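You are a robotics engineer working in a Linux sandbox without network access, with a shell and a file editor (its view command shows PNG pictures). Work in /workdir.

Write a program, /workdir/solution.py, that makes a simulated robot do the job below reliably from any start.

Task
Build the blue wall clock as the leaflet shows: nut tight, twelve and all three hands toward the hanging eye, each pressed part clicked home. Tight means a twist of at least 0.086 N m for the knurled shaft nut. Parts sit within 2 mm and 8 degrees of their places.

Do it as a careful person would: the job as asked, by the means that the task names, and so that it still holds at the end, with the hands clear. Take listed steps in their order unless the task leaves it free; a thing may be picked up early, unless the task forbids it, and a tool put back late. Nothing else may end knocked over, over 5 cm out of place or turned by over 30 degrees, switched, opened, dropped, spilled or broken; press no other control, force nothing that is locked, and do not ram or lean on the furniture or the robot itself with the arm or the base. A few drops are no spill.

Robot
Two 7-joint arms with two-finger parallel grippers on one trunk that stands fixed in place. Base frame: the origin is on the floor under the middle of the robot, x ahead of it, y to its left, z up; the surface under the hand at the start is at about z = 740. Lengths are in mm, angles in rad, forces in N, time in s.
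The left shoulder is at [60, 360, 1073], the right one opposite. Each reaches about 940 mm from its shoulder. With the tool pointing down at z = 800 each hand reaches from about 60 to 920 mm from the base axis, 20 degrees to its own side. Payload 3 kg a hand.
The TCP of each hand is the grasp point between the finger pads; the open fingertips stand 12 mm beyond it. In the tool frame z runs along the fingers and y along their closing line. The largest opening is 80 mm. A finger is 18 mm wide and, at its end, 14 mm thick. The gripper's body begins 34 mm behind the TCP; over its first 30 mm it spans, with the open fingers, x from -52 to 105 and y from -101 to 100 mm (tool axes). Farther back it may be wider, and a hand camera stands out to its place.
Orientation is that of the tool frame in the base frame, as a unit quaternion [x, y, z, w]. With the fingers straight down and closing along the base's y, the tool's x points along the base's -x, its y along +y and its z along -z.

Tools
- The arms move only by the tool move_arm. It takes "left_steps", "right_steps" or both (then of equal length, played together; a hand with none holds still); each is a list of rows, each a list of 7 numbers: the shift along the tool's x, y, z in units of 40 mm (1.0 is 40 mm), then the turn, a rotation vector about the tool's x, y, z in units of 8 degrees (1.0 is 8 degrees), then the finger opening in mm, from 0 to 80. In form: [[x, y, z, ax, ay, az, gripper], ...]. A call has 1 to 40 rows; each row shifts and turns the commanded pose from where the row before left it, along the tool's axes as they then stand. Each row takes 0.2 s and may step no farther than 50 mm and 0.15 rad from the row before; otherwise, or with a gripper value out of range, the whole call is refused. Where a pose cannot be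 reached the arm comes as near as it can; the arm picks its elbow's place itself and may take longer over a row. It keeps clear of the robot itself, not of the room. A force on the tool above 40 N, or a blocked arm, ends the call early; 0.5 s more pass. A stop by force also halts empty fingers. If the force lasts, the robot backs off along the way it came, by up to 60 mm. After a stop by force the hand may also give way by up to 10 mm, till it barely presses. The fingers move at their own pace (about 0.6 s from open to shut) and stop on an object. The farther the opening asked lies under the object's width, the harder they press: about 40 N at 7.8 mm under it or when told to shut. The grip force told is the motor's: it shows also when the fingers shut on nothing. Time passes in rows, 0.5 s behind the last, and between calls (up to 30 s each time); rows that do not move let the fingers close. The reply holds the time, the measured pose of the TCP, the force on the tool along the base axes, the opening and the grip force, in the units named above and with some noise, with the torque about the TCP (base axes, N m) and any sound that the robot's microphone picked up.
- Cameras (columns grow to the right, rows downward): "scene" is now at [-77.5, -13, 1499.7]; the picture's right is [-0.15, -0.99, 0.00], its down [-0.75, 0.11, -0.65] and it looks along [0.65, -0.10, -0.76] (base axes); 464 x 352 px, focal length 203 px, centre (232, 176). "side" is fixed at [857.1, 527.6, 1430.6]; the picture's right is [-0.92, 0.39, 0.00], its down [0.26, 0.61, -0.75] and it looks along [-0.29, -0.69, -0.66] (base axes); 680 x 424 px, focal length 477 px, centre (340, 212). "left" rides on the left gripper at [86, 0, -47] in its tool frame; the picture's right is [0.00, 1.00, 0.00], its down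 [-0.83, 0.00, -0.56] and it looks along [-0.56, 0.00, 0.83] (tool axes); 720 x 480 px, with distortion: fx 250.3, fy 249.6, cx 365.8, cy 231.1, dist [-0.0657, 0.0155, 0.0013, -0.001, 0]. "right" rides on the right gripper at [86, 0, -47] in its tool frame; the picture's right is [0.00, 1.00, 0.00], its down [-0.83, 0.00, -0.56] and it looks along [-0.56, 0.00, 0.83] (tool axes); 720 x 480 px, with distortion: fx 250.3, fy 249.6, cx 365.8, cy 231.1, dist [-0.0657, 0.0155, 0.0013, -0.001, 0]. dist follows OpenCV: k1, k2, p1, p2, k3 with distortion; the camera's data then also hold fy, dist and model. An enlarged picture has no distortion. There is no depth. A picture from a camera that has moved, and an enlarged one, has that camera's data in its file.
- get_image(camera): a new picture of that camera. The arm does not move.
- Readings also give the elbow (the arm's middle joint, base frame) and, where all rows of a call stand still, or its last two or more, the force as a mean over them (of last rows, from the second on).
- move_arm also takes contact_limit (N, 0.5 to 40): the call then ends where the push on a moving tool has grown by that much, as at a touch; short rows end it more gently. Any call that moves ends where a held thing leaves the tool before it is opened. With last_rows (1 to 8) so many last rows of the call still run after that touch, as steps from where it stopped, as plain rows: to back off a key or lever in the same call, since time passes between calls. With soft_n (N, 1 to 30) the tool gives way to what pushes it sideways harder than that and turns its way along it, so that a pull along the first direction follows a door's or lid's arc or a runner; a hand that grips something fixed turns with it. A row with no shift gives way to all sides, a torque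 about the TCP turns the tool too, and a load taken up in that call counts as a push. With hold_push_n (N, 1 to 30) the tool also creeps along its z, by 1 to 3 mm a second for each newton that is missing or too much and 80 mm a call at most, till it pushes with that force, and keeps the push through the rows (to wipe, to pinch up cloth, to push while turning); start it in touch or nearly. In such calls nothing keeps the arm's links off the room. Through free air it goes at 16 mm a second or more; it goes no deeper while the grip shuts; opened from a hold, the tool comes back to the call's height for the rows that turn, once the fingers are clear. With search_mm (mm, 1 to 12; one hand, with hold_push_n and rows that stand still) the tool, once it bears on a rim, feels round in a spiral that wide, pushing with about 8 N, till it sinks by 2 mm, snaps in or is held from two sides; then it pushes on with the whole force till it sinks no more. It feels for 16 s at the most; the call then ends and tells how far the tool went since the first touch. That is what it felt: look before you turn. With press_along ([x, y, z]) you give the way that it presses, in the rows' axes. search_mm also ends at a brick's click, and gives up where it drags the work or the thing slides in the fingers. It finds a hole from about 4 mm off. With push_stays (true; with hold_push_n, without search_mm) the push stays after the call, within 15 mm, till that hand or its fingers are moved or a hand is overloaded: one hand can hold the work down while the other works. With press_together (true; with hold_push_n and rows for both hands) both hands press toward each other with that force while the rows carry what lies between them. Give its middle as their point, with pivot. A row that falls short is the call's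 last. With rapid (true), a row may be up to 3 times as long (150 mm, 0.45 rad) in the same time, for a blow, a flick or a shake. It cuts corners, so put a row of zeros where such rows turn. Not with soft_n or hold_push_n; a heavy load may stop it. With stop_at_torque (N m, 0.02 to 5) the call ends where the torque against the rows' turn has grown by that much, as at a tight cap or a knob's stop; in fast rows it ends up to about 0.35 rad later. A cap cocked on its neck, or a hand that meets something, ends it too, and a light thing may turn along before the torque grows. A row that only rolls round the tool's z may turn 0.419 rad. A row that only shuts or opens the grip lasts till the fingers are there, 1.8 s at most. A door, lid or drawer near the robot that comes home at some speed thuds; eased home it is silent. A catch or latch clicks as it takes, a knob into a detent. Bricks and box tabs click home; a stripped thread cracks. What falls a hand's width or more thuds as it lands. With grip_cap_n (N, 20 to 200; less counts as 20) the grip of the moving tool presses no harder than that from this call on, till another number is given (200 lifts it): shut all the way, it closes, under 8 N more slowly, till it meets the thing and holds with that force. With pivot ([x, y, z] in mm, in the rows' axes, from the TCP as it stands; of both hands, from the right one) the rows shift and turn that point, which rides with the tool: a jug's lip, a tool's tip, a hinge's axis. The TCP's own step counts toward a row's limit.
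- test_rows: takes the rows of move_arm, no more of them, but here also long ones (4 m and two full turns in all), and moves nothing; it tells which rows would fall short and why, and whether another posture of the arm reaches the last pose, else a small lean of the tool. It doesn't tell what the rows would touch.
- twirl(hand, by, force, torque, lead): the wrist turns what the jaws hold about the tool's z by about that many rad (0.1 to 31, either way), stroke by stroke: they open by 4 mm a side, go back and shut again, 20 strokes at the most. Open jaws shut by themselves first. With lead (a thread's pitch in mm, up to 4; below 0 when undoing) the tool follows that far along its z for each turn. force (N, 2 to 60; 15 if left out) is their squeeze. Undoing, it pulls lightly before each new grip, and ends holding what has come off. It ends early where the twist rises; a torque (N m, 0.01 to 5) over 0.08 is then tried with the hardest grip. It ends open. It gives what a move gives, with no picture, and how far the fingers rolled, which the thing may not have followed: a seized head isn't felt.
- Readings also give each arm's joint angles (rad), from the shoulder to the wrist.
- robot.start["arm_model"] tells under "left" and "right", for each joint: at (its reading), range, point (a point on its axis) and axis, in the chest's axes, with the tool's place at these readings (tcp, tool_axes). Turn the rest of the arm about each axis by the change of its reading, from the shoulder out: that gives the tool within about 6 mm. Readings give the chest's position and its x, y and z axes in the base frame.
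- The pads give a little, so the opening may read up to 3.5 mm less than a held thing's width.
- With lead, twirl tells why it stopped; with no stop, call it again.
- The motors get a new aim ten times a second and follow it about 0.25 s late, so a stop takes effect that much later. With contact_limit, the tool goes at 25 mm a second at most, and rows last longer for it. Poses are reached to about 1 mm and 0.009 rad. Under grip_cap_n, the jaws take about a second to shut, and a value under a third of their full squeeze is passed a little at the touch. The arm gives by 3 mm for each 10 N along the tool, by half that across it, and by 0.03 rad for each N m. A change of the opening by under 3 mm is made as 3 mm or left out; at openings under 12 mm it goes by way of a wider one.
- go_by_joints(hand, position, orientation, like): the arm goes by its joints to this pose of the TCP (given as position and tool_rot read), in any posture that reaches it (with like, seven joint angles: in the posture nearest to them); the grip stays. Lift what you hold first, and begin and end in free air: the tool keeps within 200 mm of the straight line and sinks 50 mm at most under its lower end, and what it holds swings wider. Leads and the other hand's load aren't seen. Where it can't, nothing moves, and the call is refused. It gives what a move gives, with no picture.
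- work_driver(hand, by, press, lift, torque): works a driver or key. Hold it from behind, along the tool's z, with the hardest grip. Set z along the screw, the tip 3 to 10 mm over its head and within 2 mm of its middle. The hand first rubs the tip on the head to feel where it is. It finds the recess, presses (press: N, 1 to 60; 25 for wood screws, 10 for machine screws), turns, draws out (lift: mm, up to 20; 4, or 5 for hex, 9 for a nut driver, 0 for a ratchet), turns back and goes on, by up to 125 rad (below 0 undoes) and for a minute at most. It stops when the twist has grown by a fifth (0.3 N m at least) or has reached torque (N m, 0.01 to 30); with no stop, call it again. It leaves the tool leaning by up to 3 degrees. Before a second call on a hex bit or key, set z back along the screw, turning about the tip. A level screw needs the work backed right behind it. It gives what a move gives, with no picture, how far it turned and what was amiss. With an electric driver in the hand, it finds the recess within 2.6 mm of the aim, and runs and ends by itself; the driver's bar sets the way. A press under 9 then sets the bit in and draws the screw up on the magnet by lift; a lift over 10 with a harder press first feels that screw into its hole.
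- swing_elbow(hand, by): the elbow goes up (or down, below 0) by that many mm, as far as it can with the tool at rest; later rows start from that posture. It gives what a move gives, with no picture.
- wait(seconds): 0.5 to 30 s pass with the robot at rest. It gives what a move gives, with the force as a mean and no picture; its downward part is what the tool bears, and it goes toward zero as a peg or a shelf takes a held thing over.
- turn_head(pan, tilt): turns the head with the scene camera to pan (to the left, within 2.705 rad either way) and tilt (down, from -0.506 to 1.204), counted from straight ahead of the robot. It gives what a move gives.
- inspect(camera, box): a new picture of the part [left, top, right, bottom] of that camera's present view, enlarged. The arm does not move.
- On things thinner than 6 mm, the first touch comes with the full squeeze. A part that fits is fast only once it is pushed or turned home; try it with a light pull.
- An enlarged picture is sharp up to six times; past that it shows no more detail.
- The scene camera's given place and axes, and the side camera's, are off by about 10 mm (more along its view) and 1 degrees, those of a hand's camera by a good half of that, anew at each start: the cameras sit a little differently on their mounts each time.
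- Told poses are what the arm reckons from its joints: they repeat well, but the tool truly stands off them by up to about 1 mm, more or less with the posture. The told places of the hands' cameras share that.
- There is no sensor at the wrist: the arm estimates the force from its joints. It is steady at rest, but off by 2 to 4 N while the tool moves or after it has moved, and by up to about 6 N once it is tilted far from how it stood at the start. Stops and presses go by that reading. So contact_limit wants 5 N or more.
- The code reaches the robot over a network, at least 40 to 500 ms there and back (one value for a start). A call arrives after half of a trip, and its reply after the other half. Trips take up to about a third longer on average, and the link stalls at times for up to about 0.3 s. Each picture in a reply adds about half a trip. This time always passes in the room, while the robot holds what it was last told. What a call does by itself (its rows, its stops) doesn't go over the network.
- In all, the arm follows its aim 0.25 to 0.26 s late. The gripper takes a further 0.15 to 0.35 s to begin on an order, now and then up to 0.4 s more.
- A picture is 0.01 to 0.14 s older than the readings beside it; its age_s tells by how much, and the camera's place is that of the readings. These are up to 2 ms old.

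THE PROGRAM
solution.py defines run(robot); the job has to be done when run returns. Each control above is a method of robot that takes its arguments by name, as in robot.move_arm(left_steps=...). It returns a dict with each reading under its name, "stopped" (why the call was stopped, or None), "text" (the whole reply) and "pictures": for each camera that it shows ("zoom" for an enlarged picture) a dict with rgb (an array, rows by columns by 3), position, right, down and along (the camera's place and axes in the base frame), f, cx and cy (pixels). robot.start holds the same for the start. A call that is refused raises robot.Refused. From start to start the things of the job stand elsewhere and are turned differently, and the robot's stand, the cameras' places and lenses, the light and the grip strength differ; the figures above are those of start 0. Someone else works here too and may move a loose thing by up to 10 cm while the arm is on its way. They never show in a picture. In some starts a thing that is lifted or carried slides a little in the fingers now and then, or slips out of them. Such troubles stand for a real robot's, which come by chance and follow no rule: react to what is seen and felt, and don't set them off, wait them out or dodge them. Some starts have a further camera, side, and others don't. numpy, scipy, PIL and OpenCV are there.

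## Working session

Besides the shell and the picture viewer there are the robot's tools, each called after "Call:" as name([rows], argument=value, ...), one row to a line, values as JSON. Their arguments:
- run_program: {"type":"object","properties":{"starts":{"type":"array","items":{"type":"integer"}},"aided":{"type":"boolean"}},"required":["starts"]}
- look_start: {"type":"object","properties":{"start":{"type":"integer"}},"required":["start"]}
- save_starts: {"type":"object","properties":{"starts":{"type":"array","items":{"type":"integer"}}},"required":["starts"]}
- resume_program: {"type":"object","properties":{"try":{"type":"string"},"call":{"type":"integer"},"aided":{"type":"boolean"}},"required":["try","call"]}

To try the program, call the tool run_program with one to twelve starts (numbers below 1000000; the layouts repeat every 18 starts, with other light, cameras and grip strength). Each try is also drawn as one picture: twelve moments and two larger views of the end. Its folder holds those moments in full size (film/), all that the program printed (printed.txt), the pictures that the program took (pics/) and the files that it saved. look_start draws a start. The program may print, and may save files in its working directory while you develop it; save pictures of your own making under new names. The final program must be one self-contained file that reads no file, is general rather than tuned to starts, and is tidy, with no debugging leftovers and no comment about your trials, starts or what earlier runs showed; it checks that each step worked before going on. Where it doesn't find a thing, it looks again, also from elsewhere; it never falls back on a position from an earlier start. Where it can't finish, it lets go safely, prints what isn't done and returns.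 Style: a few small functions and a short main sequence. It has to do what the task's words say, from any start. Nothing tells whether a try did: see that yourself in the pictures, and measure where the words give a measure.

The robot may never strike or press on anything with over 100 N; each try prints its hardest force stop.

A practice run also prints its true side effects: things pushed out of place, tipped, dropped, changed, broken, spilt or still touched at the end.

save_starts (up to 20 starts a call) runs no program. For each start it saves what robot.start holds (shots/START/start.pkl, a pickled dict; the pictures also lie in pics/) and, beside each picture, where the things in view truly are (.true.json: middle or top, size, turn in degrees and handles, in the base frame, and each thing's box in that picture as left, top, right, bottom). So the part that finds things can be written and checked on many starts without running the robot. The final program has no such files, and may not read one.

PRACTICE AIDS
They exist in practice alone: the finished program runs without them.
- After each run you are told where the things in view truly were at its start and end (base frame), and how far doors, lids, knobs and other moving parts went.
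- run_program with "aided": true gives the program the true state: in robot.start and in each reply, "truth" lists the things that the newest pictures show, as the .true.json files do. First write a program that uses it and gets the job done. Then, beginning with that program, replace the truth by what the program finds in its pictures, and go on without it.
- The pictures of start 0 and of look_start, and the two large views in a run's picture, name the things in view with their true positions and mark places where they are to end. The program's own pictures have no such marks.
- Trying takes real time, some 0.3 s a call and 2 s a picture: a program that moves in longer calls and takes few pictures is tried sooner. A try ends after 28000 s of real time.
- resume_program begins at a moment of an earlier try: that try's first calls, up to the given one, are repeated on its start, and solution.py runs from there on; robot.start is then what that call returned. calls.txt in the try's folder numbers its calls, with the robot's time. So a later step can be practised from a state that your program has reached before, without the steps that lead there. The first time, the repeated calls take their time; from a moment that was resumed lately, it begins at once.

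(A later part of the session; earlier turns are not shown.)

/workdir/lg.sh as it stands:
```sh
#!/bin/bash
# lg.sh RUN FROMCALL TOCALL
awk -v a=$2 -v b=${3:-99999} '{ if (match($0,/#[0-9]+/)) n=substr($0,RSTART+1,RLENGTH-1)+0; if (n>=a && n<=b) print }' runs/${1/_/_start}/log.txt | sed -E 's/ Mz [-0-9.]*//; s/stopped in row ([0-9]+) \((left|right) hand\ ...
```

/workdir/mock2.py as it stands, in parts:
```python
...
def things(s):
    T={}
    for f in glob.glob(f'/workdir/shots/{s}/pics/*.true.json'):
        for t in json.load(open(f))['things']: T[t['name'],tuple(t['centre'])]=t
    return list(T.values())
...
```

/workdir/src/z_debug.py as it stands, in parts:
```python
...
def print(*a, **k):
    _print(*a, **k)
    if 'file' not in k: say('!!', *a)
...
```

```bash
cd /workdir && cat y3.py; grep -h "^hand#" runs/019_start1[012]/log.txt | cut -c1-150 | awk '{print}' | head -100
```

```text
def which(robot):
    for k in range(18):
        s = pickle.load(open(f'/workdir/shots/{k}/start.pkl', 'rb'))
        if np.allclose(s['left_position'], robot.start['left_position'], atol=.3) and np.allclose(s['right_position'], robot.start['right_position'], atol=.3): return k

_fa = fasten
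_pulled = []
def fasten(bench, part):
    _fa(bench, part)
    say('SOUNDS', part.name, part.sounds)
    if part.name.startswith('stud') and part.sounds[-1:] == ['pop'] and not _pulled:
        _pulled.append(1); arm = bench.arm
        goal = min((bench.seat(part) @ g.pose for g in part.grips), key=arm.effort)
        arm.opening = 22.0
        bench.find_clock(yaw_of(goal) - yaw_of(bench.case.pose))
        goal = min((bench.seat(part) @ g.pose for g in part.grips), key=arm.effort)
        arm.travel(raised(goal, 20), 0); arm.settle(raised(goal, 10)); arm.lower(10); arm.grip(0); arm.stay(.6)
        for k in range(2):
            m, q, s = see(arm, bench.dial, bench.seat(bench.dial), 3)
            m, q = fit([s], m, (3, 3, 5, 5, 5, 2), 3); say('PULL', k, ps(m), q, arm.sounds)
            if k == 0: arm.lift(7, step=1)
        arm.lower(8, 1); arm.release()
        push_home(bench, part)

TRUE = {'case':'wooden clock case','movement':'quartz clock movement','battery':'clock battery','rubber':'rubber shaft washer','dial':'blue dial pan','brass':'brass shaft washer','nut':'knurled shaft nut','stud':'hour stud','short':'short clock hand','long':'long clock hand','sweep':'sweep hand','bezel':'glazed clock bezel'}
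DATA = []
def truths(arm, part, near):
    T = [t for t in arm.robot.last.get('truth', []) if t['name'] == TRUE[part.name.split()[0]]]
    return T
def snap(arm, part, tag, points, margin):
    v = arm.view(arm.look(points, margin)); _note(tag, part.name, v, np.eye(4), 0); return v
def drops(robot, k):
    rng = np.random.default_rng(k)
    bench = Bench(robot); bench.survey()
    P = {p.name: p for p in bench.parts}; seen_studs = []
    order = ['brass washer', 'rubber washer', 'nut', 'stud at 12', 'stud at 3', 'short hand', 'stud at 6', 'long hand', 'stud at 9', 'sweep hand', 'bezel']
    for name in order:
        part = P[name]
        try:
            plan = bench.plan(part, bench.case.pose); grab(bench, part, plan); arm = plan.arm
            part.source = part.pose
            arm.lift(9, step=3)
            f = max(0, rng.uniform(-.4, .8))
            if f: arm.lift(35)
            way = np.r_[(bench.case.pose[:2, 3] - arm.tool[:2, 3]) * f, 0]
            n = max(1, int(np.ceil(norm(way) / 40))); step = way / n + [0, 0, (25 if not f else 25 / n)]
            row = [*(step @ arm.tool[:3, :3] / 40), 0, 0, 0]; w = arm.width + 6
            arm.grasp = None
            rows = [row + [0]] * (n - 1) + [row + [w]] + [[v / 2 for v in row] + [w]] * 2 + [[0] * 6 + [w]] * 2
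            arm.opening = w
            arm.read(robot.move_arm(**{arm.side + '_steps': [[float(v) for v in r] for r in rows]}))
            near = arm.tool[:3, 3] * [1, 1, 0] + [0, 0, 750]
            arm.travel(arm.near(tool_down((*near[:2], TABLE + 270), 0) @ pose(pitch=15), 640))
            snap(arm, part, 'd_wide', [near], 130); c130 = _N[0]
            snap(arm, part, 'd_wider', [near], 330)
            robot.get_image(camera=arm.side); _N[0] += 0
            T = truths(arm, part, near)
            if 'stud' in name:
                T = [t for t in T if all(norm(np.array(t['centre'][:2]) - p[:2]) > 8 for p in seen_studs + [o.pose[:3, 3] for o in bench.parts if 'stud' in o.name and o is not part and not o.inside])]
            say('DROP', name, 'f %.2f' % f, 'from', near[:2], [{a: b for a, b in t.items() if a not in ('box', 'name', 'size')} for t in T])
            part.inside = True
            if not T: continue
            t = T[0]; c = np.array(t['centre'], float); rec = dict(name=name, truth=t, near=near, calls=[c130, c130 + 1])
            if 'stud' in name: seen_studs.append(c)
            snap(arm, part, 'd_zoom', [c], part.size + 12); rec['calls'].append(_N[0])
            if arm.span(pose(*c)) < 780 and c[2] > 735:
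                for yaw in (0, 70):
                    arm.travel(arm.near(raised(tool_down(c, yaw + bearing(c, arm.shoulder)), 62 + .4 * part.size) @ pose(x=-60)))
                    snap(arm, part, 'd_over', [c], part.size + 10); rec['calls'].append(_N[0])
            DATA.append(rec); pickle.dump(DATA, open('drops.pkl', 'wb'))
            if name in ('brass washer', 'rubber washer', 'nut', 'long hand', 'sweep hand', 'short hand') and t['tilt'] < 6:
                dy = {'long hand': -23.5, 'sweep hand': -19, 'short hand': -15}.get(name, 0)
                part.pose = pose(*c[:2], t['foot_top_z'][0], t['yaw']) @ pose(y=dy); part.inside = False; part.doubt = 0
                for attempt in range(3):
                    try:
                        plan = bench.plan(part, bench.case.pose); arm = bench.use(plan.arm)
                        arm.opening = float(plan.grip.opening); part.pose = sight_up(arm, part, plan)
                        goal = part.pose @ plan.grip.pose
                        arm.settle(raised(goal, 13)); arm.lower(arm.tool[2, 3] - goal[2, 3] + 2, 1.5, 6)
                        arm.stay(.6, hold_push_n=(5, 10, 16)[attempt])
                        arm.grip(0, grip_cap_n=part.squeeze); arm.stay(.6); w0 = arm.width
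                        g = inv(arm.tool) @ part.pose
                        arm.ease(); arm.lift(9, step=3); arm.lift(30)
                        say('PINCH', name, attempt, 'width', w0, arm.width, 'tips over foot %.2f' % (g[2, 3] - 12))
                        if arm.width > .6 * plan.grip.width:
                            arm.grasp, arm.held_width = g, arm.width; see_in_hand(arm, part)
                            arm.travel(raised(part.source @ inv(arm.grasp), 15)); see_in_hand(arm, part)
                            put_back(arm, part); break
                        arm.grip(30)
                    except Trouble as e:
                        say('pinch trouble', e); arm.grasp = None; arm.release()
                part.inside = True
        except (Trouble, Stuck) as e:
            say('drop trouble', name, e); bench.arm.grasp = None; bench.arm.release()
    withdraw(bench)

def main(robot):
    k = which(robot); say('START', k)
    drops(robot, k) if k in (1, 3, 7, 8, 9) else _run(robot)
hand#104 movement [-0.41 -0.10 -30.21 | -89.5 0.3 -1.1] q0.64 was [-0.22 -0.23 -30.43 | -89.7 -0.1 -0.2] free [ 0.41 -0.1  30.2 ]
hand#109 movement [-1.23 -0.01 -29.76 | -90.0 -0.2 -1.7] q0.75 was [-0.41 -0.10 -30.21 | -89.5 0.3 -1.1] free [ 1.240e+00 -1.000e-02  2.975e+01]
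hand#112 movement [-1.22 0.01 -29.75 | -89.9 -0.0 -1.7] q0.81 was [-1.23 -0.01 -29.76 | -90.0 -0.2 -1.7] free [1.220e+00 1.000e-02 2.975e+01]
hand#149 battery [14.59 -0.01 -8.81 | 0.0 0.6 -0.0] q0.88 was [15.05 0.01 -9.28 | 0.2 -0.0 -0.0] free [-1.457e+01 -1.000e-02  8.810e+00]
hand#154 battery [14.53 -0.03 -8.79 | 0.0 0.7 -0.0] q1.00 was [14.59 -0.01 -8.81 | 0.0 0.6 -0.0] free [-14.52  -0.03   8.78]
hand#157 battery [14.84 -0.07 -8.92 | 0.3 0.6 0.0] q1.00 was [14.53 -0.03 -8.79 | 0.0 0.7 -0.0] free [-14.86  -0.06   8.93]
hand#192 rubber washer [0.19 0.02 -10.44 | 0.0 0.1 0.5] q0.87 was [0.16 0.14 -10.41 | -0.0 0.0 0.2] free [-3.800e-01  1.000e-02  1.058e+01]
hand#197 rubber washer [0.21 0.07 -10.48 | 0.0 0.1 0.6] q0.82 was [0.19 0.02 -10.44 | 0.0 0.1 0.5] free [-5.600e-01 -1.000e-02  1.071e+01]
hand#200 rubber washer [0.24 0.02 -10.47 | 0.0 0.0 0.7] q0.95 was [0.21 0.07 -10.48 | 0.0 0.1 0.6] free [-4.800e-01 -1.000e-02  1.064e+01]
hand#222 dial [0.20 62.68 -21.01 | -29.9 -0.1 -0.0] q0.93 was [0.19 62.29 -20.92 | -29.6 -0.1 -0.0] free [-0.2  62.68 21.01]
hand#227 dial [0.26 62.60 -21.32 | -29.9 -0.2 -0.3] q0.92 was [0.20 62.68 -21.01 | -29.9 -0.1 -0.0] free [-0.26 62.6  21.32]
hand#229 dial [0.25 62.61 -21.34 | -29.9 -0.2 -0.3] q0.92 was [0.26 62.60 -21.32 | -29.9 -0.2 -0.3] free [-0.24 62.61 21.34]
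hand#248 brass washer [0.01 0.12 -9.47 | 0.1 -0.0 -0.1] q0.64 was [-0.00 -0.09 -10.48 | 0.1 -0.1 0.1] free [-1.43  0.11 10.31]
hand#253 brass washer [0.02 -0.04 -9.43 | 0.1 0.3 0.1] q0.63 was [0.01 0.12 -9.47 | 0.1 -0.0 -0.1] free [-1.59  0.04 10.36]
hand#256 brass washer [0.04 -0.01 -9.42 | 0.1 0.4 0.2] q0.63 was [0.02 -0.04 -9.43 | 0.1 0.3 0.1] free [-1.49  0.06 10.28]
hand#275 nut [0.51 -0.03 -13.53 | 179.7 1.0 0.1] q0.97 was [0.56 0.06 -13.36 | 179.7 0.4 0.1] free [ 0.07 -0.04 13.18]
hand#280 nut [0.49 -0.03 -13.54 | 179.7 1.2 0.1] q0.82 was [0.51 -0.03 -13.53 | 179.7 1.0 0.1] free [-0.15 -0.04 13.34]
hand#283 nut [0.46 -0.03 -13.52 | 179.7 1.3 0.1] q0.97 was [0.49 -0.03 -13.54 | 179.7 1.2 0.1] free [-0.   -0.04 13.25]
hand#445 stud at 12 [4.19 -0.17 -8.02 | -90.2 0.1 -0.2] q0.89 was [4.17 0.53 -8.38 | -90.2 0.2 -0.2] free [-4.27 -0.17  8.07]
hand#450 stud at 12 [4.21 -0.18 -8.06 | -90.2 -0.0 -0.2] q0.89 was [4.19 -0.17 -8.02 | -90.2 0.1 -0.2] free [-4.43 -0.17  8.21]
hand#453 stud at 12 [4.21 -0.18 -8.05 | -90.2 -0.1 -0.1] q0.89 was [4.21 -0.18 -8.06 | -90.2 -0.0 -0.2] free [-4.3  -0.18  8.11]
hand#550 stud at 3 [4.53 -0.15 -7.94 | -89.7 -0.2 0.3] q0.92 was [4.58 -0.34 -8.08 | -89.7 -0.2 0.2] free [-4.33 -0.16  7.8 ]
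hand#555 stud at 3 [4.52 -0.19 -7.95 | -89.7 -0.1 0.4] q0.92 was [4.53 -0.15 -7.94 | -89.7 -0.2 0.3] free [-4.46 -0.2   7.91]
hand#558 stud at 3 [4.49 -0.19 -7.93 | -89.7 -0.1 0.5] q0.92 was [4.52 -0.19 -7.95 | -89.7 -0.1 0.4] free [-4.31 -0.2   7.81]
hand#595 stud at 6 [-4.51 0.06 -8.81 | 90.0 -0.2 0.1] q0.95 was [-4.50 0.48 -8.74 | 90.0 -0.1 0.0] free [4.69 0.05 8.66]
hand#600 stud at 6 [-4.55 0.03 -8.76 | 90.0 -0.4 -0.0] q1.00 was [-4.51 0.06 -8.81 | 90.0 -0.2 0.1] free [4.93 0.01 8.46]
hand#603 stud at 6 [-4.55 -0.01 -8.78 | 90.0 -0.5 -0.0] q0.80 was [-4.55 0.03 -8.76 | 90.0 -0.4 -0.0] free [ 4.24 -0.02  9.02]
hand#641 stud at 9 [-5.12 -0.20 -8.78 | 90.0 0.1 0.0] q0.95 was [-5.13 -0.33 -8.99 | 90.0 0.1 0.1] free [ 5.12 -0.2   8.78]
hand#646 stud at 9 [-5.11 -0.21 -8.78 | 90.0 0.1 0.0] q0.88 was [-5.12 -0.20 -8.78 | 90.0 0.1 0.0] free [ 5.09 -0.21  8.8 ]
hand#649 stud at 9 [-5.13 -0.21 -8.77 | 90.0 0.1 -0.0] q0.82 was [-5.11 -0.21 -8.78 | 90.0 0.1 0.0] free [ 5.21 -0.21  8.71]
hand#703 short hand [-0.48 -0.08 -12.17 | -90.2 -0.6 0.3] q0.84 was [0.36 -0.62 -12.36 | -89.9 -0.3 0.1] free [ 0.5  -0.08 12.15]
hand#708 short hand [-0.90 -0.12 -11.87 | -90.1 -0.5 0.1] q0.67 was [-0.48 -0.08 -12.17 | -90.2 -0.6 0.3] free [ 0.91 -0.12 11.86]
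hand#711 short hand [-0.69 -0.07 -12.02 | -90.2 -0.5 0.2] q0.86 was [-0.90 -0.12 -11.87 | -90.1 -0.5 0.1] free [ 0.68 -0.07 12.02]
hand#742 long hand [0.30 -0.04 -12.82 | -90.2 -0.3 0.4] q0.89 was [-0.18 -0.43 -12.44 | -90.0 0.0 0.1] free [-0.33 -0.04 12.84]
hand#747 long hand [0.20 -0.11 -12.74 | -90.1 -1.2 0.4] q0.78 was [0.30 -0.04 -12.82 | -90.2 -0.3 0.4] free [-0.19 -0.11 12.73]
hand#750 long hand [0.36 -0.05 -12.84 | -90.2 -0.6 0.5] q0.89 was [0.20 -0.11 -12.74 | -90.1 -1.2 0.4] free [-0.37 -0.05 12.85]
hand#768 sweep hand [0.18 0.02 -12.84 | -90.0 0.2 -0.1] q0.71 was [0.01 -0.11 -12.21 | -89.9 0.0 0.2] free [-3.7e-01  1.0e-02  1.3e+01]
hand#773 sweep hand [0.57 -0.00 -13.14 | -90.0 0.2 0.1] q0.67 was [0.18 0.02 -12.84 | -90.0 0.2 -0.1] free [-0.78 -0.02 13.3 ]
hand#776 sweep hand [0.39 -0.03 -12.95 | -89.9 0.5 0.1] q0.85 was [0.57 -0.00 -13.14 | -90.0 0.2 0.1] free [-0.33 -0.02 12.9 ]
hand#794 bezel [77.67 0.04 -14.98 | -179.5 -1.3 -1.3] q0.62 was [78.56 -0.84 -14.55 | -179.9 0.1 0.2] free [-7.767e+01  4.000e-02  1.498e+01]
hand#799 bezel [77.59 0.10 -14.92 | -179.3 -1.3 -1.1] q0.44 was [77.67 0.04 -14.98 | -179.5 -1.3 -1.3] free [-77.58   0.1   14.92]
hand#801 bezel [77.70 0.12 -14.90 | -179.3 -1.0 -1.1] q0.62 was [77.59 0.10 -14.92 | -179.3 -1.3 -1.1] free [-77.71   0.12  14.9 ]
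hand#82 movement [0.88 0.21 -29.31 | -89.0 0.7 1.5] q0.68 was [0.13 -0.75 -30.09 | -89.8 -0.1 -0.2] free [-0.88  0.21 29.31]
hand#87 movement [0.40 0.16 -29.40 | -89.4 0.5 -0.0] q0.81 was [0.88 0.21 -29.31 | -89.0 0.7 1.5] free [-0.4   0.16 29.4 ]
hand#90 movement [0.48 0.08 -29.52 | -89.7 0.3 -0.3] q0.81 was [0.40 0.16 -29.40 | -89.4 0.5 -0.0] free [-0.49  0.08 29.53]
hand#130 battery [-15.81 0.12 -5.97 | -0.4 -0.1 -0.2] q0.74 was [-14.91 0.20 -7.92 | 0.1 0.0 -0.2] free [15.83  0.12  5.96]
hand#135 battery [-16.20 0.13 -5.79 | -0.5 -0.1 -0.2] q0.60 was [-15.81 0.12 -5.97 | -0.4 -0.1 -0.2] free [16.21  0.13  5.79]
hand#138 battery [-16.16 0.16 -5.79 | -0.5 0.1 -0.2] q0.71 was [-16.20 0.13 -5.79 | -0.5 -0.1 -0.2] free [16.16  0.16  5.79]
hand#150 battery [-17.26 0.01 -5.43 | 0.1 -2.8 -0.2] q0.55 was [-16.16 0.16 -5.79 | -0.5 0.1 -0.2] free [17.49  0.02  5.33]
hand#153 battery [-16.76 -0.02 -5.69 | 0.2 -3.1 -0.2] q0.68 was [-17.26 0.01 -5.43 | 0.1 -2.8 -0.2] free [16.75 -0.02  5.7 ]
hand#165 battery [-16.29 -0.05 -5.78 | 0.2 -2.9 -0.2] q0.68 was [-16.76 -0.02 -5.69 | 0.2 -3.1 -0.2] free [16.29 -0.05  5.78]
hand#168 battery [-16.49 -0.01 -5.68 | 0.1 -2.9 -0.2] q0.70 was [-16.29 -0.05 -5.78 | 0.2 -2.9 -0.2] free [ 1.649e+01 -1.000e-02  5.680e+00]
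hand#190 battery [3.29 -0.06 -10.58 | -88.3 0.5 -0.1] q0.52 was [2.74 -0.34 -10.23 | -90.0 0.0 -0.1] free [-3.38 -0.08 10.63]
hand#195 battery [3.00 0.03 -10.43 | -87.8 0.9 -0.1] q0.62 was [3.29 -0.06 -10.58 | -88.3 0.5 -0.1] free [-2.99  0.03 10.42]
hand#198 battery [2.96 0.03 -10.44 | -87.6 0.7 -0.1] q0.73 was [3.00 0.03 -10.43 | -87.8 0.9 -0.1] free [-3.010e+00  1.000e-02  1.047e+01]
hand#234 rubber washer [-0.46 -0.02 -10.37 | 0.4 -0.8 0.3] q0.86 was [-0.46 0.02 -10.33 | 0.4 -0.1 -0.1] free [ 0.57 -0.02 10.3 ]
hand#239 rubber washer [-0.44 0.13 -10.44 | 0.4 -0.7 0.4] q0.78 was [-0.46 -0.02 -10.37 | 0.4 -0.8 0.3] free [ 0.17  0.07 10.6 ]
hand#242 rubber washer [-0.43 0.02 -10.44 | 0.4 -0.7 0.6] q0.78 was [-0.44 0.13 -10.44 | 0.4 -0.7 0.4] free [ 0.31  0.02 10.51]
hand#263 dial [-0.19 62.67 -20.32 | -30.5 -0.5 0.3] q0.95 was [-0.28 62.94 -20.44 | -30.1 -0.0 0.0] free [ 0.19 62.67 20.32]
hand#268 dial [-0.18 62.59 -20.77 | -30.5 -0.7 0.0] q0.94 was [-0.19 62.67 -20.32 | -30.5 -0.5 0.3] free [ 0.18 62.6  20.77]
hand#270 dial [-0.18 62.58 -20.77 | -30.5 -0.7 -0.0] q0.94 was [-0.18 62.59 -20.77 | -30.5 -0.7 0.0] free [ 0.18 62.58 20.77]
hand#289 brass washer [0.29 0.01 -8.03 | -0.1 -0.2 -0.0] q0.74 was [0.28 -0.32 -10.09 | -0.1 -0.1 -0.2] free [-0.41 -0.03  8.09]
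hand#294 brass washer [0.30 0.01 -8.12 | -0.1 -0.5 0.0] q0.74 was [0.29 0.01 -8.03 | -0.1 -0.2 -0.0] free [0.95 0.05 7.51]
hand#297 brass washer [0.32 -0.03 -8.04 | -0.1 -0.3 0.1] q0.71 was [0.30 0.01 -8.12 | -0.1 -0.5 0.0] free [-0.42 -0.03  8.09]
hand#315 nut [-0.25 -0.03 -13.31 | 0.3 0.2 -0.4] q0.71 was [-0.26 -0.15 -13.22 | 0.3 0.2 -0.3] free [ 2.46 -0.04 12.29]
hand#320 nut [-0.24 -0.07 -13.34 | 0.3 0.2 -0.3] q0.74 was [-0.25 -0.03 -13.31 | 0.3 0.2 -0.4] free [ 2.950e+00 -1.000e-02  1.204e+01]
hand#323 nut [-0.24 -0.01 -13.31 | 0.3 0.0 -0.4] q0.76 was [-0.24 -0.07 -13.34 | 0.3 0.2 -0.3] free [ 3.21 -0.06 11.87]
hand#483 stud at 12 [3.94 -0.14 -8.61 | -90.2 -0.2 0.1] q0.97 was [3.95 -0.06 -8.02 | -90.2 -0.1 -0.1] free [-3.94 -0.14  8.6 ]
hand#488 stud at 12 [3.93 -0.15 -8.60 | -90.2 -0.2 0.2] q0.94 was [3.94 -0.14 -8.61 | -90.2 -0.2 0.1] free [-3.74 -0.15  8.49]
hand#491 stud at 12 [3.90 -0.14 -8.57 | -90.2 -0.2 0.4] q0.94 was [3.93 -0.15 -8.60 | -90.2 -0.2 0.2] free [-3.49 -0.13  8.34]
hand#529 stud at 3 [4.16 0.18 -7.69 | -90.0 -0.1 0.1] q0.94 was [4.17 -0.39 -7.92 | -90.0 -0.1 -0.1] free [-3.74  0.22  7.44]
hand#534 stud at 3 [4.15 0.21 -7.67 | -90.0 -0.1 0.2] q0.94 was [4.16 0.18 -7.69 | -90.0 -0.1 0.1] free [-3.59  0.25  7.36]
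hand#537 stud at 3 [4.12 0.21 -7.65 | -90.0 -0.0 0.4] q0.92 was [4.15 0.21 -7.67 | -90.0 -0.1 0.2] free [-3.48  0.25  7.3 ]
hand#568 stud at 6 [-4.66 -0.10 -8.68 | 90.0 0.3 -0.2] q1.00 was [-4.65 -0.68 -8.32 | 90.0 0.1 -0.0] free [ 4.75 -0.1   8.62]
hand#573 stud at 6 [-4.67 -0.12 -8.65 | 90.0 0.4 -0.4] q0.95 was [-4.66 -0.10 -8.68 | 90.0 0.3 -0.2] free [ 4.83 -0.12  8.55]
hand#576 stud at 6 [-4.69 -0.12 -8.63 | 90.0 0.5 -0.6] q0.75 was [-4.67 -0.12 -8.65 | 90.0 0.4 -0.4] free [ 4.91 -0.12  8.5 ]
hand#599 stud at 9 [-4.52 -0.17 -7.78 | 90.0 0.4 -0.5] q1.00 was [-4.53 0.22 -7.80 | 90.0 0.4 -0.2] free [ 4.48 -0.17  7.81]
hand#604 stud at 9 [-4.49 -0.17 -7.83 | 90.0 0.3 -0.4] q0.87 was [-4.52 -0.17 -7.78 | 90.0 0.4 -0.5] free [ 4.23 -0.18  7.98]
hand#607 stud at 9 [-4.50 -0.16 -7.80 | 90.0 0.3 -0.6] q0.77 was [-4.49 -0.17 -7.83 | 90.0 0.3 -0.4] free [ 4.66 -0.16  7.71]
hand#651 short hand [-1.25 0.11 -11.75 | -90.4 0.7 0.5] q0.85 was [0.08 -0.09 -12.59 | -90.0 0.4 -0.3] free [ 1.3   0.11 11.73]
hand#656 short hand [-2.54 0.26 -10.96 | -90.9 0.7 0.6] q0.37 was [-1.25 0.11 -11.75 | -90.4 0.7 0.5] free [ 3.09  0.28 10.62]
hand#659 short hand [-1.83 0.07 -11.39 | -90.3 0.3 0.4] q0.76 was [-2.54 0.26 -10.96 | -90.9 0.7 0.6] free [ 1.81  0.07 11.4 ]
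hand#681 long hand [-0.03 0.04 -12.65 | -89.4 0.5 0.8] q0.89 was [0.10 0.02 -12.46 | -90.1 -0.1 -0.1] free [ 0.03  0.04 12.65]
hand#686 long hand [-0.03 0.04 -12.65 | -89.4 0.5 0.8] q0.32 was [-0.03 0.04 -12.65 | -89.4 0.5 0.8] free [ 1.03  0.11 12.04]
hand#689 long hand [0.20 0.02 -12.74 | -89.4 0.9 0.9] q0.73 was [-0.03 0.04 -12.65 | -89.4 0.5 0.8] free [-0.22  0.02 12.75]
hand#727 sweep hand [-0.07 -0.05 -13.12 | -90.8 -0.2 -0.0] q0.75 was [-0.49 -0.24 -12.69 | -90.2 -0.2 -0.3] free [-0.18 -0.06 13.3 ]
hand#732 sweep hand [0.51 -0.04 -13.47 | -90.9 0.2 0.2] q0.74 was [-0.07 -0.05 -13.12 | -90.8 -0.2 -0.0] free [-0.74 -0.05 13.63]
hand#735 sweep hand [-0.16 -0.02 -12.98 | -90.8 0.2 0.2] q0.78 was [0.51 -0.04 -13.47 | -90.9 0.2 0.2] free [ 4.000e-01 -1.000e-02  1.282e+01]
hand#753 bezel [77.27 -0.01 -14.14 | -179.7 -0.2 -0.0] q0.51 was [78.36 -0.16 -15.42 | -179.9 -0.4 0.0] free [-7.724e+01 -1.000e-02  1.413e+01]
hand#758 bezel [77.16 -0.34 -14.76 | -179.9 -0.1 -0.7] q0.63 was [77.27 -0.01 -14.14 | -179.7 -0.2 -0.0] free [-77.18  -0.35  14.77]
hand#760 bezel [77.31 -0.41 -14.89 | -179.9 -0.0 -0.6] q0.61 was [77.16 -0.34 -14.76 | -179.9 -0.1 -0.7] free [-77.33  -0.41  14.89]
hand#92 movement [0.46 0.03 -30.42 | -89.7 0.1 -1.2] q0.86 was [-0.39 -0.53 -30.19 | -90.1 -0.1 -0.3] free [-4.600e-01  3.000e-02  3.043e+01]
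hand#97 movement [-4.93 -0.23 -34.59 | -90.1 -0.1 -14.4] q0.66 was [0.46 0.03 -30.42 | -89.7 0.1 -1.2] free [ 4.96 -0.22 34.57]
hand#100 movement [-4.83 0.05 -34.63 | -89.9 0.0 -14.3] q0.64 was [-4.93 -0.23 -34.59 | -90.1 -0.1 -14.4] free [ 4.82  0.05 34.64]
hand#139 battery [-16.76 0.13 -6.73 | -0.5 0.5 0.1] q0.80 was [-15.50 0.74 -8.85 | -0.6 0.1 0.1] free [16.78  0.13  6.72]
hand#144 battery [-16.80 0.15 -6.71 | -0.5 0.6 0.1] q0.79 was [-16.76 0.13 -6.73 | -0.5 0.5 0.1] free [16.81  0.15  6.71]
hand#147 battery [-16.79 0.14 -6.72 | -0.5 0.5 0.1] q0.77 was [-16.80 0.15 -6.71 | -0.5 0.6 0.1] free [16.79  0.14  6.72]
hand#186 rubber washer [0.10 -0.09 -9.61 | 0.1 -0.1 0.4] q0.76 was [0.09 -0.51 -10.10 | 0.1 0.2 -0.1] free [ 0.25 -0.04  9.36]
hand#191 rubber washer [0.11 0.03 -9.59 | 0.1 -0.3 0.9] q0.92 was [0.10 -0.09 -9.61 | 0.1 -0.1 0.4] free [-0.16  0.02  9.62]
hand#194 rubber washer [0.13 0.05 -9.62 | 0.1 -0.4 1.1] q0.97 was [0.11 0.03 -9.59 | 0.1 -0.3 0.9] free [-0.19  0.05  9.66]
```

View /workdir/start0/pics/000_side.png

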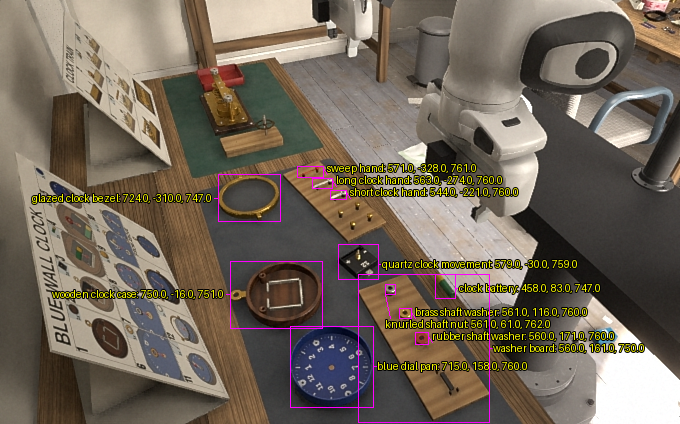

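```bash
cd /workdir && cat mock2.py | head -60; python3 -c "
from mock2 import *
for t in things(0): print(t)
" 2>&1 | cut -c1-260 | head -40
```

```text
"""kinematic dry run with perfect sight"""
import sys, pickle, json, glob, time
from lib import *
NAMES={'case':('wooden clock case',-13.5),'movement':('quartz clock movement',-5),'battery':('clock battery',0),'rubber':('rubber shaft washer',0),'dial':('blue dial pan',0),'brass':('brass shaft washer',0),'nut':('knurled shaft nut',0),'stud':('hour stud',0),'short':('short clock hand',-15),'long':('long clock hand',-23.5),'sweep':('sweep hand',-19),'bezel':('glazed clock bezel',0)}
def things(s):
    T={}
    for f in glob.glob(f'/workdir/shots/{s}/pics/*.true.json'):
        for t in json.load(open(f))['things']: T[t['name'],tuple(t['centre'])]=t
    return list(T.values())
def true_poses(T,part):
    n,dy=NAMES[part.name.split()[0]]
    return [pose(*t['centre'][:2],t['centre'][2] if part.rolls else TABLE+part.rest,t['yaw'])@pose(y=dy) for t in T if t['name']==n]
if __name__=='__main__':
  import lib
  G=lib.__dict__
  class Robot:
    class Refused(Exception): pass
    def __init__(s,k):
        s.start=pickle.load(open(f'/workdir/shots/{k}/start.pkl','rb')); s.r={a:b for a,b in s.start.items() if a!='pictures'}; s.r.update(text='',stopped=None); s.t=0; s.n=0; s.span=0; s.w=0; s.tw=[0,0]
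    def move_arm(s,**kw):
        s.t+=.7; s.n+=1
        for h in('left','right'):
            rows=kw.get(h+'_steps',[]); assert len(rows)<=40
            for row in rows:
                json.dumps(row); assert norm(row[:3])<=1.25 and (norm(row[3:6])*8<=8.59 or not any(row[:5]) and row[5]<3) and 0<=row[6]<=80,row
                q=Rot.from_quat(s.r[h+'_tool_rot']); s.r[h+'_position']=np.array(s.r[h+'_position'])+q.apply(np.array(row[:3])*40)
                s.r[h+'_tool_rot']=(q*Rot.from_rotvec(np.radians(np.array(row[3:6])*8))).as_quat(); s.r[h+'_gripper_width']=row[6] or s.w; s.t+=.2
                s.span=max(s.span,norm(s.r[h+'_position'][:2]-[60,360 if h=='left' else -360]))
        return dict(s.r,text='heard: snap' if 'search_mm' in kw or 'contact_limit' in kw else '')
  for k in [int(a) for a in sys.argv[1:]] or range(18):
    BB=[None]; bi=G.setdefault('_bi',Bench.__init__); Bench.__init__=lambda s,r:(BB.__setitem__(0,s),bi(s,r))[1]
    T=things(k); R=Robot(k); out=[]; spin=[0]
    def seek(arm,part,near,known):
        arm.travel(arm.near(tool_down((*near[:2], TABLE + 270), 0) @ pose(pitch=15), 640))
        return [m for m in true_poses(T,part) if all(o.distance(m[:2,3])>6 for o in known)][0]
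    def see(arm,part,guess,within,turn=5,depth=0,side=2):
        assert not(part.name in('case','movement') and BB[0].dial.inside),part.name
        if turn==40: spin[0]+=1; guess=guess@pose(yaw=35 if spin[0]<31 else -10)
        return raised(guess,2-depth if depth else 0),1,(None,None)
    g0=G.setdefault('_grab',G['grab']); d0=G.setdefault('_dn',G['draw_nearer'])
    def grab(b,p,plan): R.w=plan.grip.width; out.append(f'{p.name[:3]}{plan.arm.side[0].upper()}{plan.cost:.0f}'); g0(b,p,plan)
    def dn(b,s): out.append(f'DRAG{s[:2,3].astype(int).tolist()}'); d0(b,s)
    G.update(seek=seek,see=see,see_in_hand=lambda *a:None,fit=lambda s,m,*a:(m,1),grab=grab,draw_nearer=dn); Arm.calibrate=lambda s:True
    st=G.setdefault('_stay',Arm.stay)
    def stay(self,sec,**kw):
        if 'search_mm' in kw: self.lift(-13 if R.w==16.3 else -3)
        st(self,sec,**kw)
    Arm.stay=stay
    t0=time.time(); G['run'](R); print(k,f'{R.t:.0f}s {R.n} calls span {R.span:.0f} cpu {time.time()-t0:.0f}',' '.join(out))
{'name': 'wooden clock case', 'centre': [750.0, -16.0, 751.0], 'size': [136.0, 163.0, 23.0], 'yaw': -106.0, 'tilt': 0, 'foot_top_z': [740.0, 763.0], 'box': [251, 243, 330, 314]}
{'name': 'rubber shaft washer', 'centre': [560.0, 171.0, 760.0], 'size': [21.0, 21.0, 2.0], 'yaw': -90.0, 'tilt': 0, 'foot_top_z': [759.0, 761.0], 'box': [395, 180, 411, 196]}
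{'name': 'blue dial pan', 'centre': [715.0, 158.0, 760.0], 'size': [128.0, 128.0, 28.0], 'yaw': -83.0, 'tilt': 0, 'foot_top_z': [746.0, 774.0], 'box': [350, 239, 427, 303]}
{'name': 'brass shaft washer', 'centre': [561.0, 116.0, 760.0], 'size': [19.0, 19.0, 1.0], 'yaw': -90.0, 'tilt': 0, 'foot_top_z': [759.0, 760.0], 'box': [355, 181, 370, 194]}
{'name': 'quartz clock movement', 'centre': [579.0, -30.0, 759.0], 'size': [56.0, 66.0, 37.0], 'yaw': 17.0, 'tilt': 0, 'foot_top_z': [740.0, 777.0], 'box': [232, 173, 287, 220]}
{'name': 'clock battery', 'centre': [458.0, 83.0, 747.0], 'size': [50.0, 14.0, 14.0], 'yaw': -90.0, 'tilt': 0, 'foot_top_z': [740.0, 754.0], 'box': [313, 98, 356, 111]}
{'name': 'knurled shaft nut', 'centre': [561.0, 61.0, 762.0], 'size': [17.0, 17.0, 6.0], 'yaw': -90.0, 'tilt': 0, 'foot_top_z': [759.0, 764.0], 'box': [315, 181, 329, 195]}
{'name': 'hour stud', 'centre': [554.0, -120.0, 761.0], 'size': [11.0, 11.0, 11.0], 'yaw': -79.0, 'tilt': 0, 'foot_top_z': [756.0, 767.0], 'box': [187, 180, 197, 189]}
{'name': 'hour stud', 'centre': [510.0, -129.0, 761.0], 'size': [11.0, 11.0, 11.0], 'yaw': -79.0, 'tilt': 0, 'foot_top_z': [756.0, 767.0], 'box': [168, 149, 178, 158]}
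{'name': 'hour stud', 'centre': [562.0, -164.0, 761.0], 'size': [11.0, 11.0, 11.0], 'yaw': -79.0, 'tilt': 0, 'foot_top_z': [756.0, 767.0], 'box': [160, 186, 170, 194]}
{'name': 'hour stud', 'centre': [519.0, -172.0, 761.0], 'size': [11.0, 11.0, 11.0], 'yaw': -79.0, 'tilt': 0, 'foot_top_z': [756.0, 767.0], 'box': [140, 155, 151, 165]}
{'name': 'short clock hand', 'centre': [544.0, -221.0, 760.0], 'size': [11.0, 41.0, 3.0], 'yaw': -79.0, 'tilt': 0, 'foot_top_z': [759.0, 762.0], 'box': [109, 163, 134, 191]}
{'name': 'long clock hand', 'centre': [563.0, -274.0, 760.0], 'size': [10.0, 57.0, 3.0], 'yaw': -79.0, 'tilt': 0, 'foot_top_z': [759.0, 762.0], 'box': [79, 171, 112, 207]}
{'name': 'sweep hand', 'centre': [571.0, -328.0, 761.0], 'size': [9.0, 70.0, 4.0], 'yaw': -79.0, 'tilt': 0, 'foot_top_z': [759.0, 763.0], 'box': [44, 172, 86, 215]}
{'name': 'glazed clock bezel', 'centre': [724.0, -310.0, 747.0], 'size': [166.0, 134.0, 14.0], 'yaw': -89.0, 'tilt': 0, 'foot_top_z': [740.0, 755.0], 'box': [91, 234, 179, 294]}
{'name': 'washer board', 'centre': [560.0, 161.0, 750.0], 'size': [260.0, 100.0, 21.0], 'yaw': -90.0, 'tilt': 0, 'foot_top_z': [740.0, 761.0], 'box': [297, 147, 498, 216]}
```

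```bash
cd /workdir && python3 sh.py 420 3 019_14r:28 019_14:29,116,118,125 019_11:130 && grep -h "PINCH\|DROP.*washer" runs/019_start*/log.txt | cut -c1-250
```

```text
DROP rubber washer f 0.21 from [517.7 153.1] [{'centre': [506.0, 167.0, 750.0], 'yaw': -88.0, 'tilt': 0, 'foot_top_z': [749.0, 751.0]}]
PINCH rubber washer 0 width 17.6 17.2 tips over foot -0.49
PINCH nut 0 width 16.4 16.4 tips over foot -0.06
PINCH short hand 0 width 10.5 10.5 tips over foot -7.31
PINCH sweep hand 0 width 0.0 0.0 tips over foot 9.67
PINCH sweep hand 1 width 0.0 0.0 tips over foot 9.86
PINCH sweep hand 2 width 0.0 0.0 tips over foot 9.62
DROP brass washer f 0.00 from [407.2 139.6] [{'centre': [407.0, 141.0, 760.0], 'yaw': -90.0, 'tilt': 0, 'foot_top_z': [759.0, 760.0]}]
PINCH brass washer 0 width 18.7 18.7 tips over foot -7.19
DROP rubber washer f 0.00 from [406.9 195.3] [{'centre': [407.0, 195.0, 760.0], 'yaw': -90.0, 'tilt': 0, 'foot_top_z': [759.0, 761.0]}]
PINCH rubber washer 0 width 20.6 20.6 tips over foot -7.31
PINCH nut 0 width 16.6 16.6 tips over foot -0.06
PINCH short hand 0 width 10.6 10.6 tips over foot -0.82
PINCH long hand 0 width 9.1 9.1 tips over foot -3.89
PINCH sweep hand 0 width 7.7 7.7 tips over foot -3.93
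DROP brass washer f 0.35 from [499.9 113.7] [{'centre': [476.0, 134.0, 741.0], 'yaw': -90.0, 'tilt': 0, 'foot_top_z': [740.0, 741.0]}]
PINCH brass washer 0 width 0.0 0.0 tips over foot 9.37
PINCH brass washer 1 width 0.0 0.0 tips over foot 10.77
PINCH brass washer 2 width 0.0 0.0 tips over foot 10.63
PINCH short hand 0 width 10.5 10.5 tips over foot -3.43
PINCH long hand 0 width 9.2 9.2 tips over foot 0.08
DROP brass washer f 0.00 from [435.8 344.7] [{'centre': [436.0, 347.0, 760.0], 'yaw': -100.0, 'tilt': 0, 'foot_top_z': [759.0, 760.0]}]
PINCH brass washer 0 width 19.2 19.2 tips over foot -6.41
DROP rubber washer f 0.78 from [650.2 157.8] [{'centre': [619.0, 194.0, 741.0], 'yaw': -171.0, 'tilt': 180, 'foot_top_z': [740.0, 742.0]}]
PINCH nut 0 width 16.6 16.6 tips over foot -5.17
PINCH short hand 0 width 0.0 0.0 tips over foot 9.35
PINCH short hand 1 width 0.0 0.0 tips over foot 9.56
PINCH short hand 2 width 0.0 0.0 tips over foot 9.75
DROP brass washer f 0.64 from [649.3  68.3] [{'centre': [658.0, 57.0, 751.0], 'yaw': 169.0, 'tilt': 147, 'foot_top_z': [743.0, 759.0]}]
DROP rubber washer f 0.00 from [502.2 264.7] [{'centre': [502.0, 264.0, 761.0], 'yaw': -80.0, 'tilt': 8, 'foot_top_z': [758.0, 764.0]}]
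PINCH nut 0 width 16.5 16.5 tips over foot -0.31
PINCH sweep hand 0 width 0.0 0.0 tips over foot 9.18
```

View /tmp/a.png

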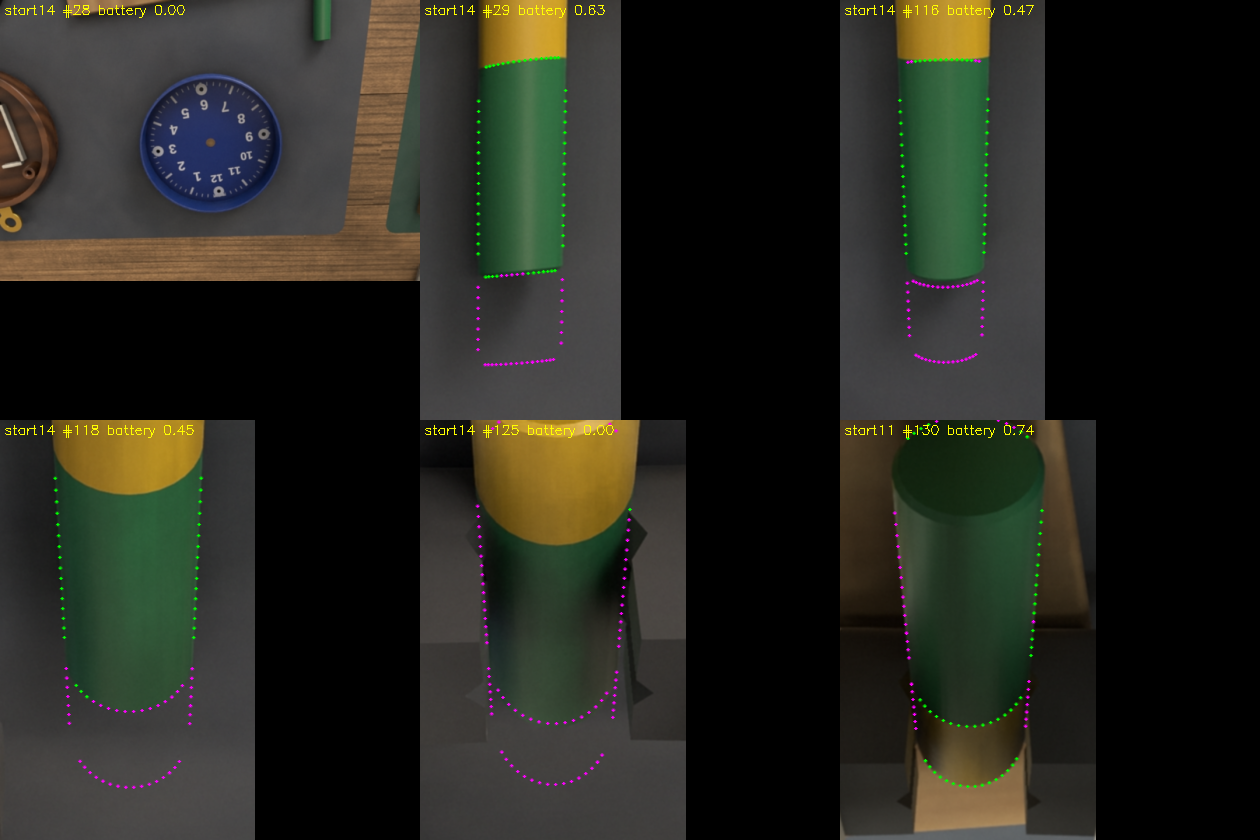

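```bash
cd /workdir; W=150 ./lg.sh 019_12 91 98; for s in 2 15 6; do echo "--- $s"; n=$(grep -n "build_in brass" runs/019_start$s/log.txt | head -1 | sed -E 's/.*#([0-9]+).*/\1/'); W=170 ./lg.sh 019_$s $((n+6)) $((n+19)); done
```

```text
  #91 l [493.3 24.8 770.0 | -5.3] w6.7/0 g43 F 0.2 -0.1 1.8
   grabbed [493.04 24.36 739.81 | -95.4] cost 174 left
hand#92 movement [0.46 0.03 -30.42 | -89.7 0.1 -1.2] q0.86 was [-0.39 -0.53 -30.19 | -90.1] free [-4.600e-01  3.000e-02  3.043e+01]
  #93 l [493.3 24.7 779.1 | -5.3] w6.7/0 g43 F -0.9 0.8 1.1
  #94 l [492.8 24.3 814.1 | -5.3] w6.5/0 g42 F -1.2 -0.1 1.0
==== #94 insert movement clock [594.07 95.67 738.65 | -76.4]
  #95 l [647.4 104.7 868.3 | 13.2] w6.1/0 g43 F 0.2 -0.8 1.2
see#96 see_clock case [593.56 96.47 739.62 | -76.4] q0.81 d[-0.9 -0.31 0.97 | -0.0]
hand#97 movement [-4.93 -0.23 -34.59 | -90.1 -0.1 -14.4] q0.66 was [0.46 0.03 -30.42 | -89.7 0.1 -1.2] free [ 4.96 -0.22 34.57]
  #98 l [590.1 96.6 796.6 | 13.9 -14.3 0.2] w6.1/0 g43 F -0.5 -0.4 -1.2
--- 2
  #235 l [471.4 333.6 783.3 | -0.1] w30.3/30 g0 F -1.3 -0.1 1.4
  #236 l [471.5 333.3 770.3 | -0.2] w30.3/30 g0 F -0.1 -1.0 1.5 contact=8
  #237 l [471.6 333.3 770.6 | -0.2] w18.7/0 g19 F -1.0 -0.6 0.8 grip_ca=20
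  #238 l [471.6 333.3 770.6 | -0.2] w18.7/0 g19 F -0.8 -0.6 0.8
   grabbed [471.77 333.82 759.77 | -180.0] cost 52 left
hand#239 brass washer [0.17 -0.24 -10.5 | -179.8 -0.0 0.5] q0.61 was [0.16 0.48 -10.83 | -179.8] free [-0.75 -0.33 10.81]
  #240 l [471.6 333.3 775.8 | 0.3] w13.9/0 g0 F -0.1 -0.8 -1.3  | stopped in row 3 (left hand): the held thing left the tool
!! brass washer: it has left the fingers
  #241 l [471.6 333.5 775.9 | 0.2] w0.0/0 g27 F 0.1 0.0 -0.9 seconds=0.6
  #242 l [471.6 333.5 775.9 | 0.2] w0.0/0 g27 F 0.1 0.0 -1.0
  #243 l [471.6 333.5 775.9 | 0.2] w6.1/6 g0 F 0.2 -0.1 -0.9
  #244 l [471.4 333.3 810.6 | 0.2] w6.1/6 g0 F -0.9 0.0 -0.2
  #245 l [472.0 332.9 1011.5 | 0.1 14.8 0.1] w6.1/6 g0 F -1.2 0.5 1.5
likely#246 brass washer r130 [(0.68, 464, 278), (0.27, 601, 220), (0.18, 355, 389), (0.16, 354, 410), (0.14, 356, 314), (0.14, 357, 327)]
see#247 seek brass washer [472.19 272.46 725.65 | 0.1 -2.9 -0.5] q0.76 d[7.42 -5.85 -34.35 | 0.1 -2.9 -0.5]
==== #247 grab brass washer clock [685.91 215.47 739.56 | 86.4]
  #248 l [530.1 256.5 786.9 | -15.1] w29.9/30 g0 F -0.3 0.8 1.0
--- 15
  #230 l [457.9 176.3 780.9 | -29.9] w30.4/30 g0 F 0.7 -1.1 0.4
  #231 l [458.3 175.9 767.8 | -29.9] w30.4/30 g0 F 1.0 -1.0 1.1 contact=8
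  #232 l [458.0 175.9 767.8 | -30.0] w18.7/0 g18 F 1.6 -0.4 1.3 grip_ca=20
  #233 l [458.0 175.9 767.8 | -30.0] w18.7/0 g18 F 1.6 -0.4 1.1
   grabbed [457.66 176.22 757.41 | -30.0] cost 54 left
hand#234 brass washer [4.14 -0.32 -11.24 | 0.0 -2.9 -0.1] q0.64 was [-0.41 0.1 -10.39 | 0.0] free [-4.52 -0.34 11.51]
  #235 l [458.0 176.2 776.4 | -30.0] w18.7/0 g18 F 0.9 -0.8 -0.5
  #236 l [458.3 176.2 811.8 | -29.9] w18.7/0 g18 F 1.8 0.5 -0.8
==== #236 insert brass washer clock [625.87 -44.95 740.18 | -88.1]
  #237 l [662.5 -65.6 880.2 | -28.1] w18.7/0 g18 F 1.4 -1.1 0.4
see#238 see_clock dial [625.93 -45.24 765.61 | -88.0] q1.0 d[0.29 0.06 -0.27 | 0.0]
hand#239 brass washer [4.14 -0.27 -11.28 | 0.0 -2.7 -0.1] q0.67 was [4.14 -0.32 -11.24 | 0.0 -2.9 -0.1] free [-4.25 -0.26 11.37]
  #240 l [622.9 -42.2 800.5 | -28.0] w18.7/0 g18 F 1.0 0.4 0.5
see#241 see_clock dial [625.77 -44.88 765.75 | -88.0] q0.96 d[-0.36 -0.15 0.14 | -0.0]
hand#242 brass washer [4.14 -0.28 -11.28 | 0.0 -2.6 -0.1] q0.61 was [4.14 -0.27 -11.28 | 0.0 -2.7 -0.1] free [-4.09 -0.26 11.25]
  #243 l [623.2 -43.6 795.9 | -28.1] w18.7/0 g18 F -0.1 -0.2 1.9
--- 6
  #275 l [548.3 339.0 783.2 | 0.1] w30.6/30 g0 F 2.3 -0.1 -0.8
  #276 l [548.3 339.0 783.3 | 0.1] w30.6/30 g0 F 2.3 -0.1 -0.9
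  #277 l [548.7 338.8 769.1 | 0.1] w30.6/30 g0 F 4.2 -0.2 0.4 contact=8
  #278 l [548.5 338.8 769.1 | 0.1] w18.6/0 g19 F 4.3 -0.2 0.4 grip_ca=20
  #279 l [548.5 338.8 769.1 | 0.1] w18.6/0 g19 F 4.2 -0.2 0.4
   grabbed [548.29 339.1 759.39 | 0.0] cost 55 left
hand#280 brass washer [-0.22 0.01 -9.19 | -0.1] q0.66 was [-0.23 0.26 -9.71 | -0.1] free [-1.28 -0.06 10.05]
  #281 l [548.2 338.9 777.6 | 0.1] w18.6/0 g19 F 3.3 -0.4 -0.7
  #282 l [548.5 338.9 812.6 | 0.1] w18.6/0 g19 F 2.4 0.9 -2.3
==== #282 insert brass washer clock [725.0 76.29 740.39 | -78.8]
  #283 l [714.1 129.5 870.1 | -15.5] w0.0/0 g0 F 1.5 0.6 -1.6  | heard: thud | stopped in row 8 (left hand): the held thing left the tool
!! brass washer: it has left the fingers
  #284 l [714.0 129.6 870.1 | -15.5] w0.0/0 g0 F 1.5 0.5 -1.6 seconds=0.6
  #285 l [714.0 129.6 870.1 | -15.5] w0.0/0 g0 F 1.5 0.5 -1.5
  #286 l [714.0 129.6 870.1 | -15.5] w6.1/6 g0 F 1.5 0.6 -1.5
  #287 l [713.4 129.5 904.6 | -15.5] w6.1/6 g0 F 1.6 0.4 -0.5
  #288 l [663.9 147.6 1010.1 | 0.1 15.1 0.0] w6.1/6 g0 F 3.0 1.7 -1.9
```

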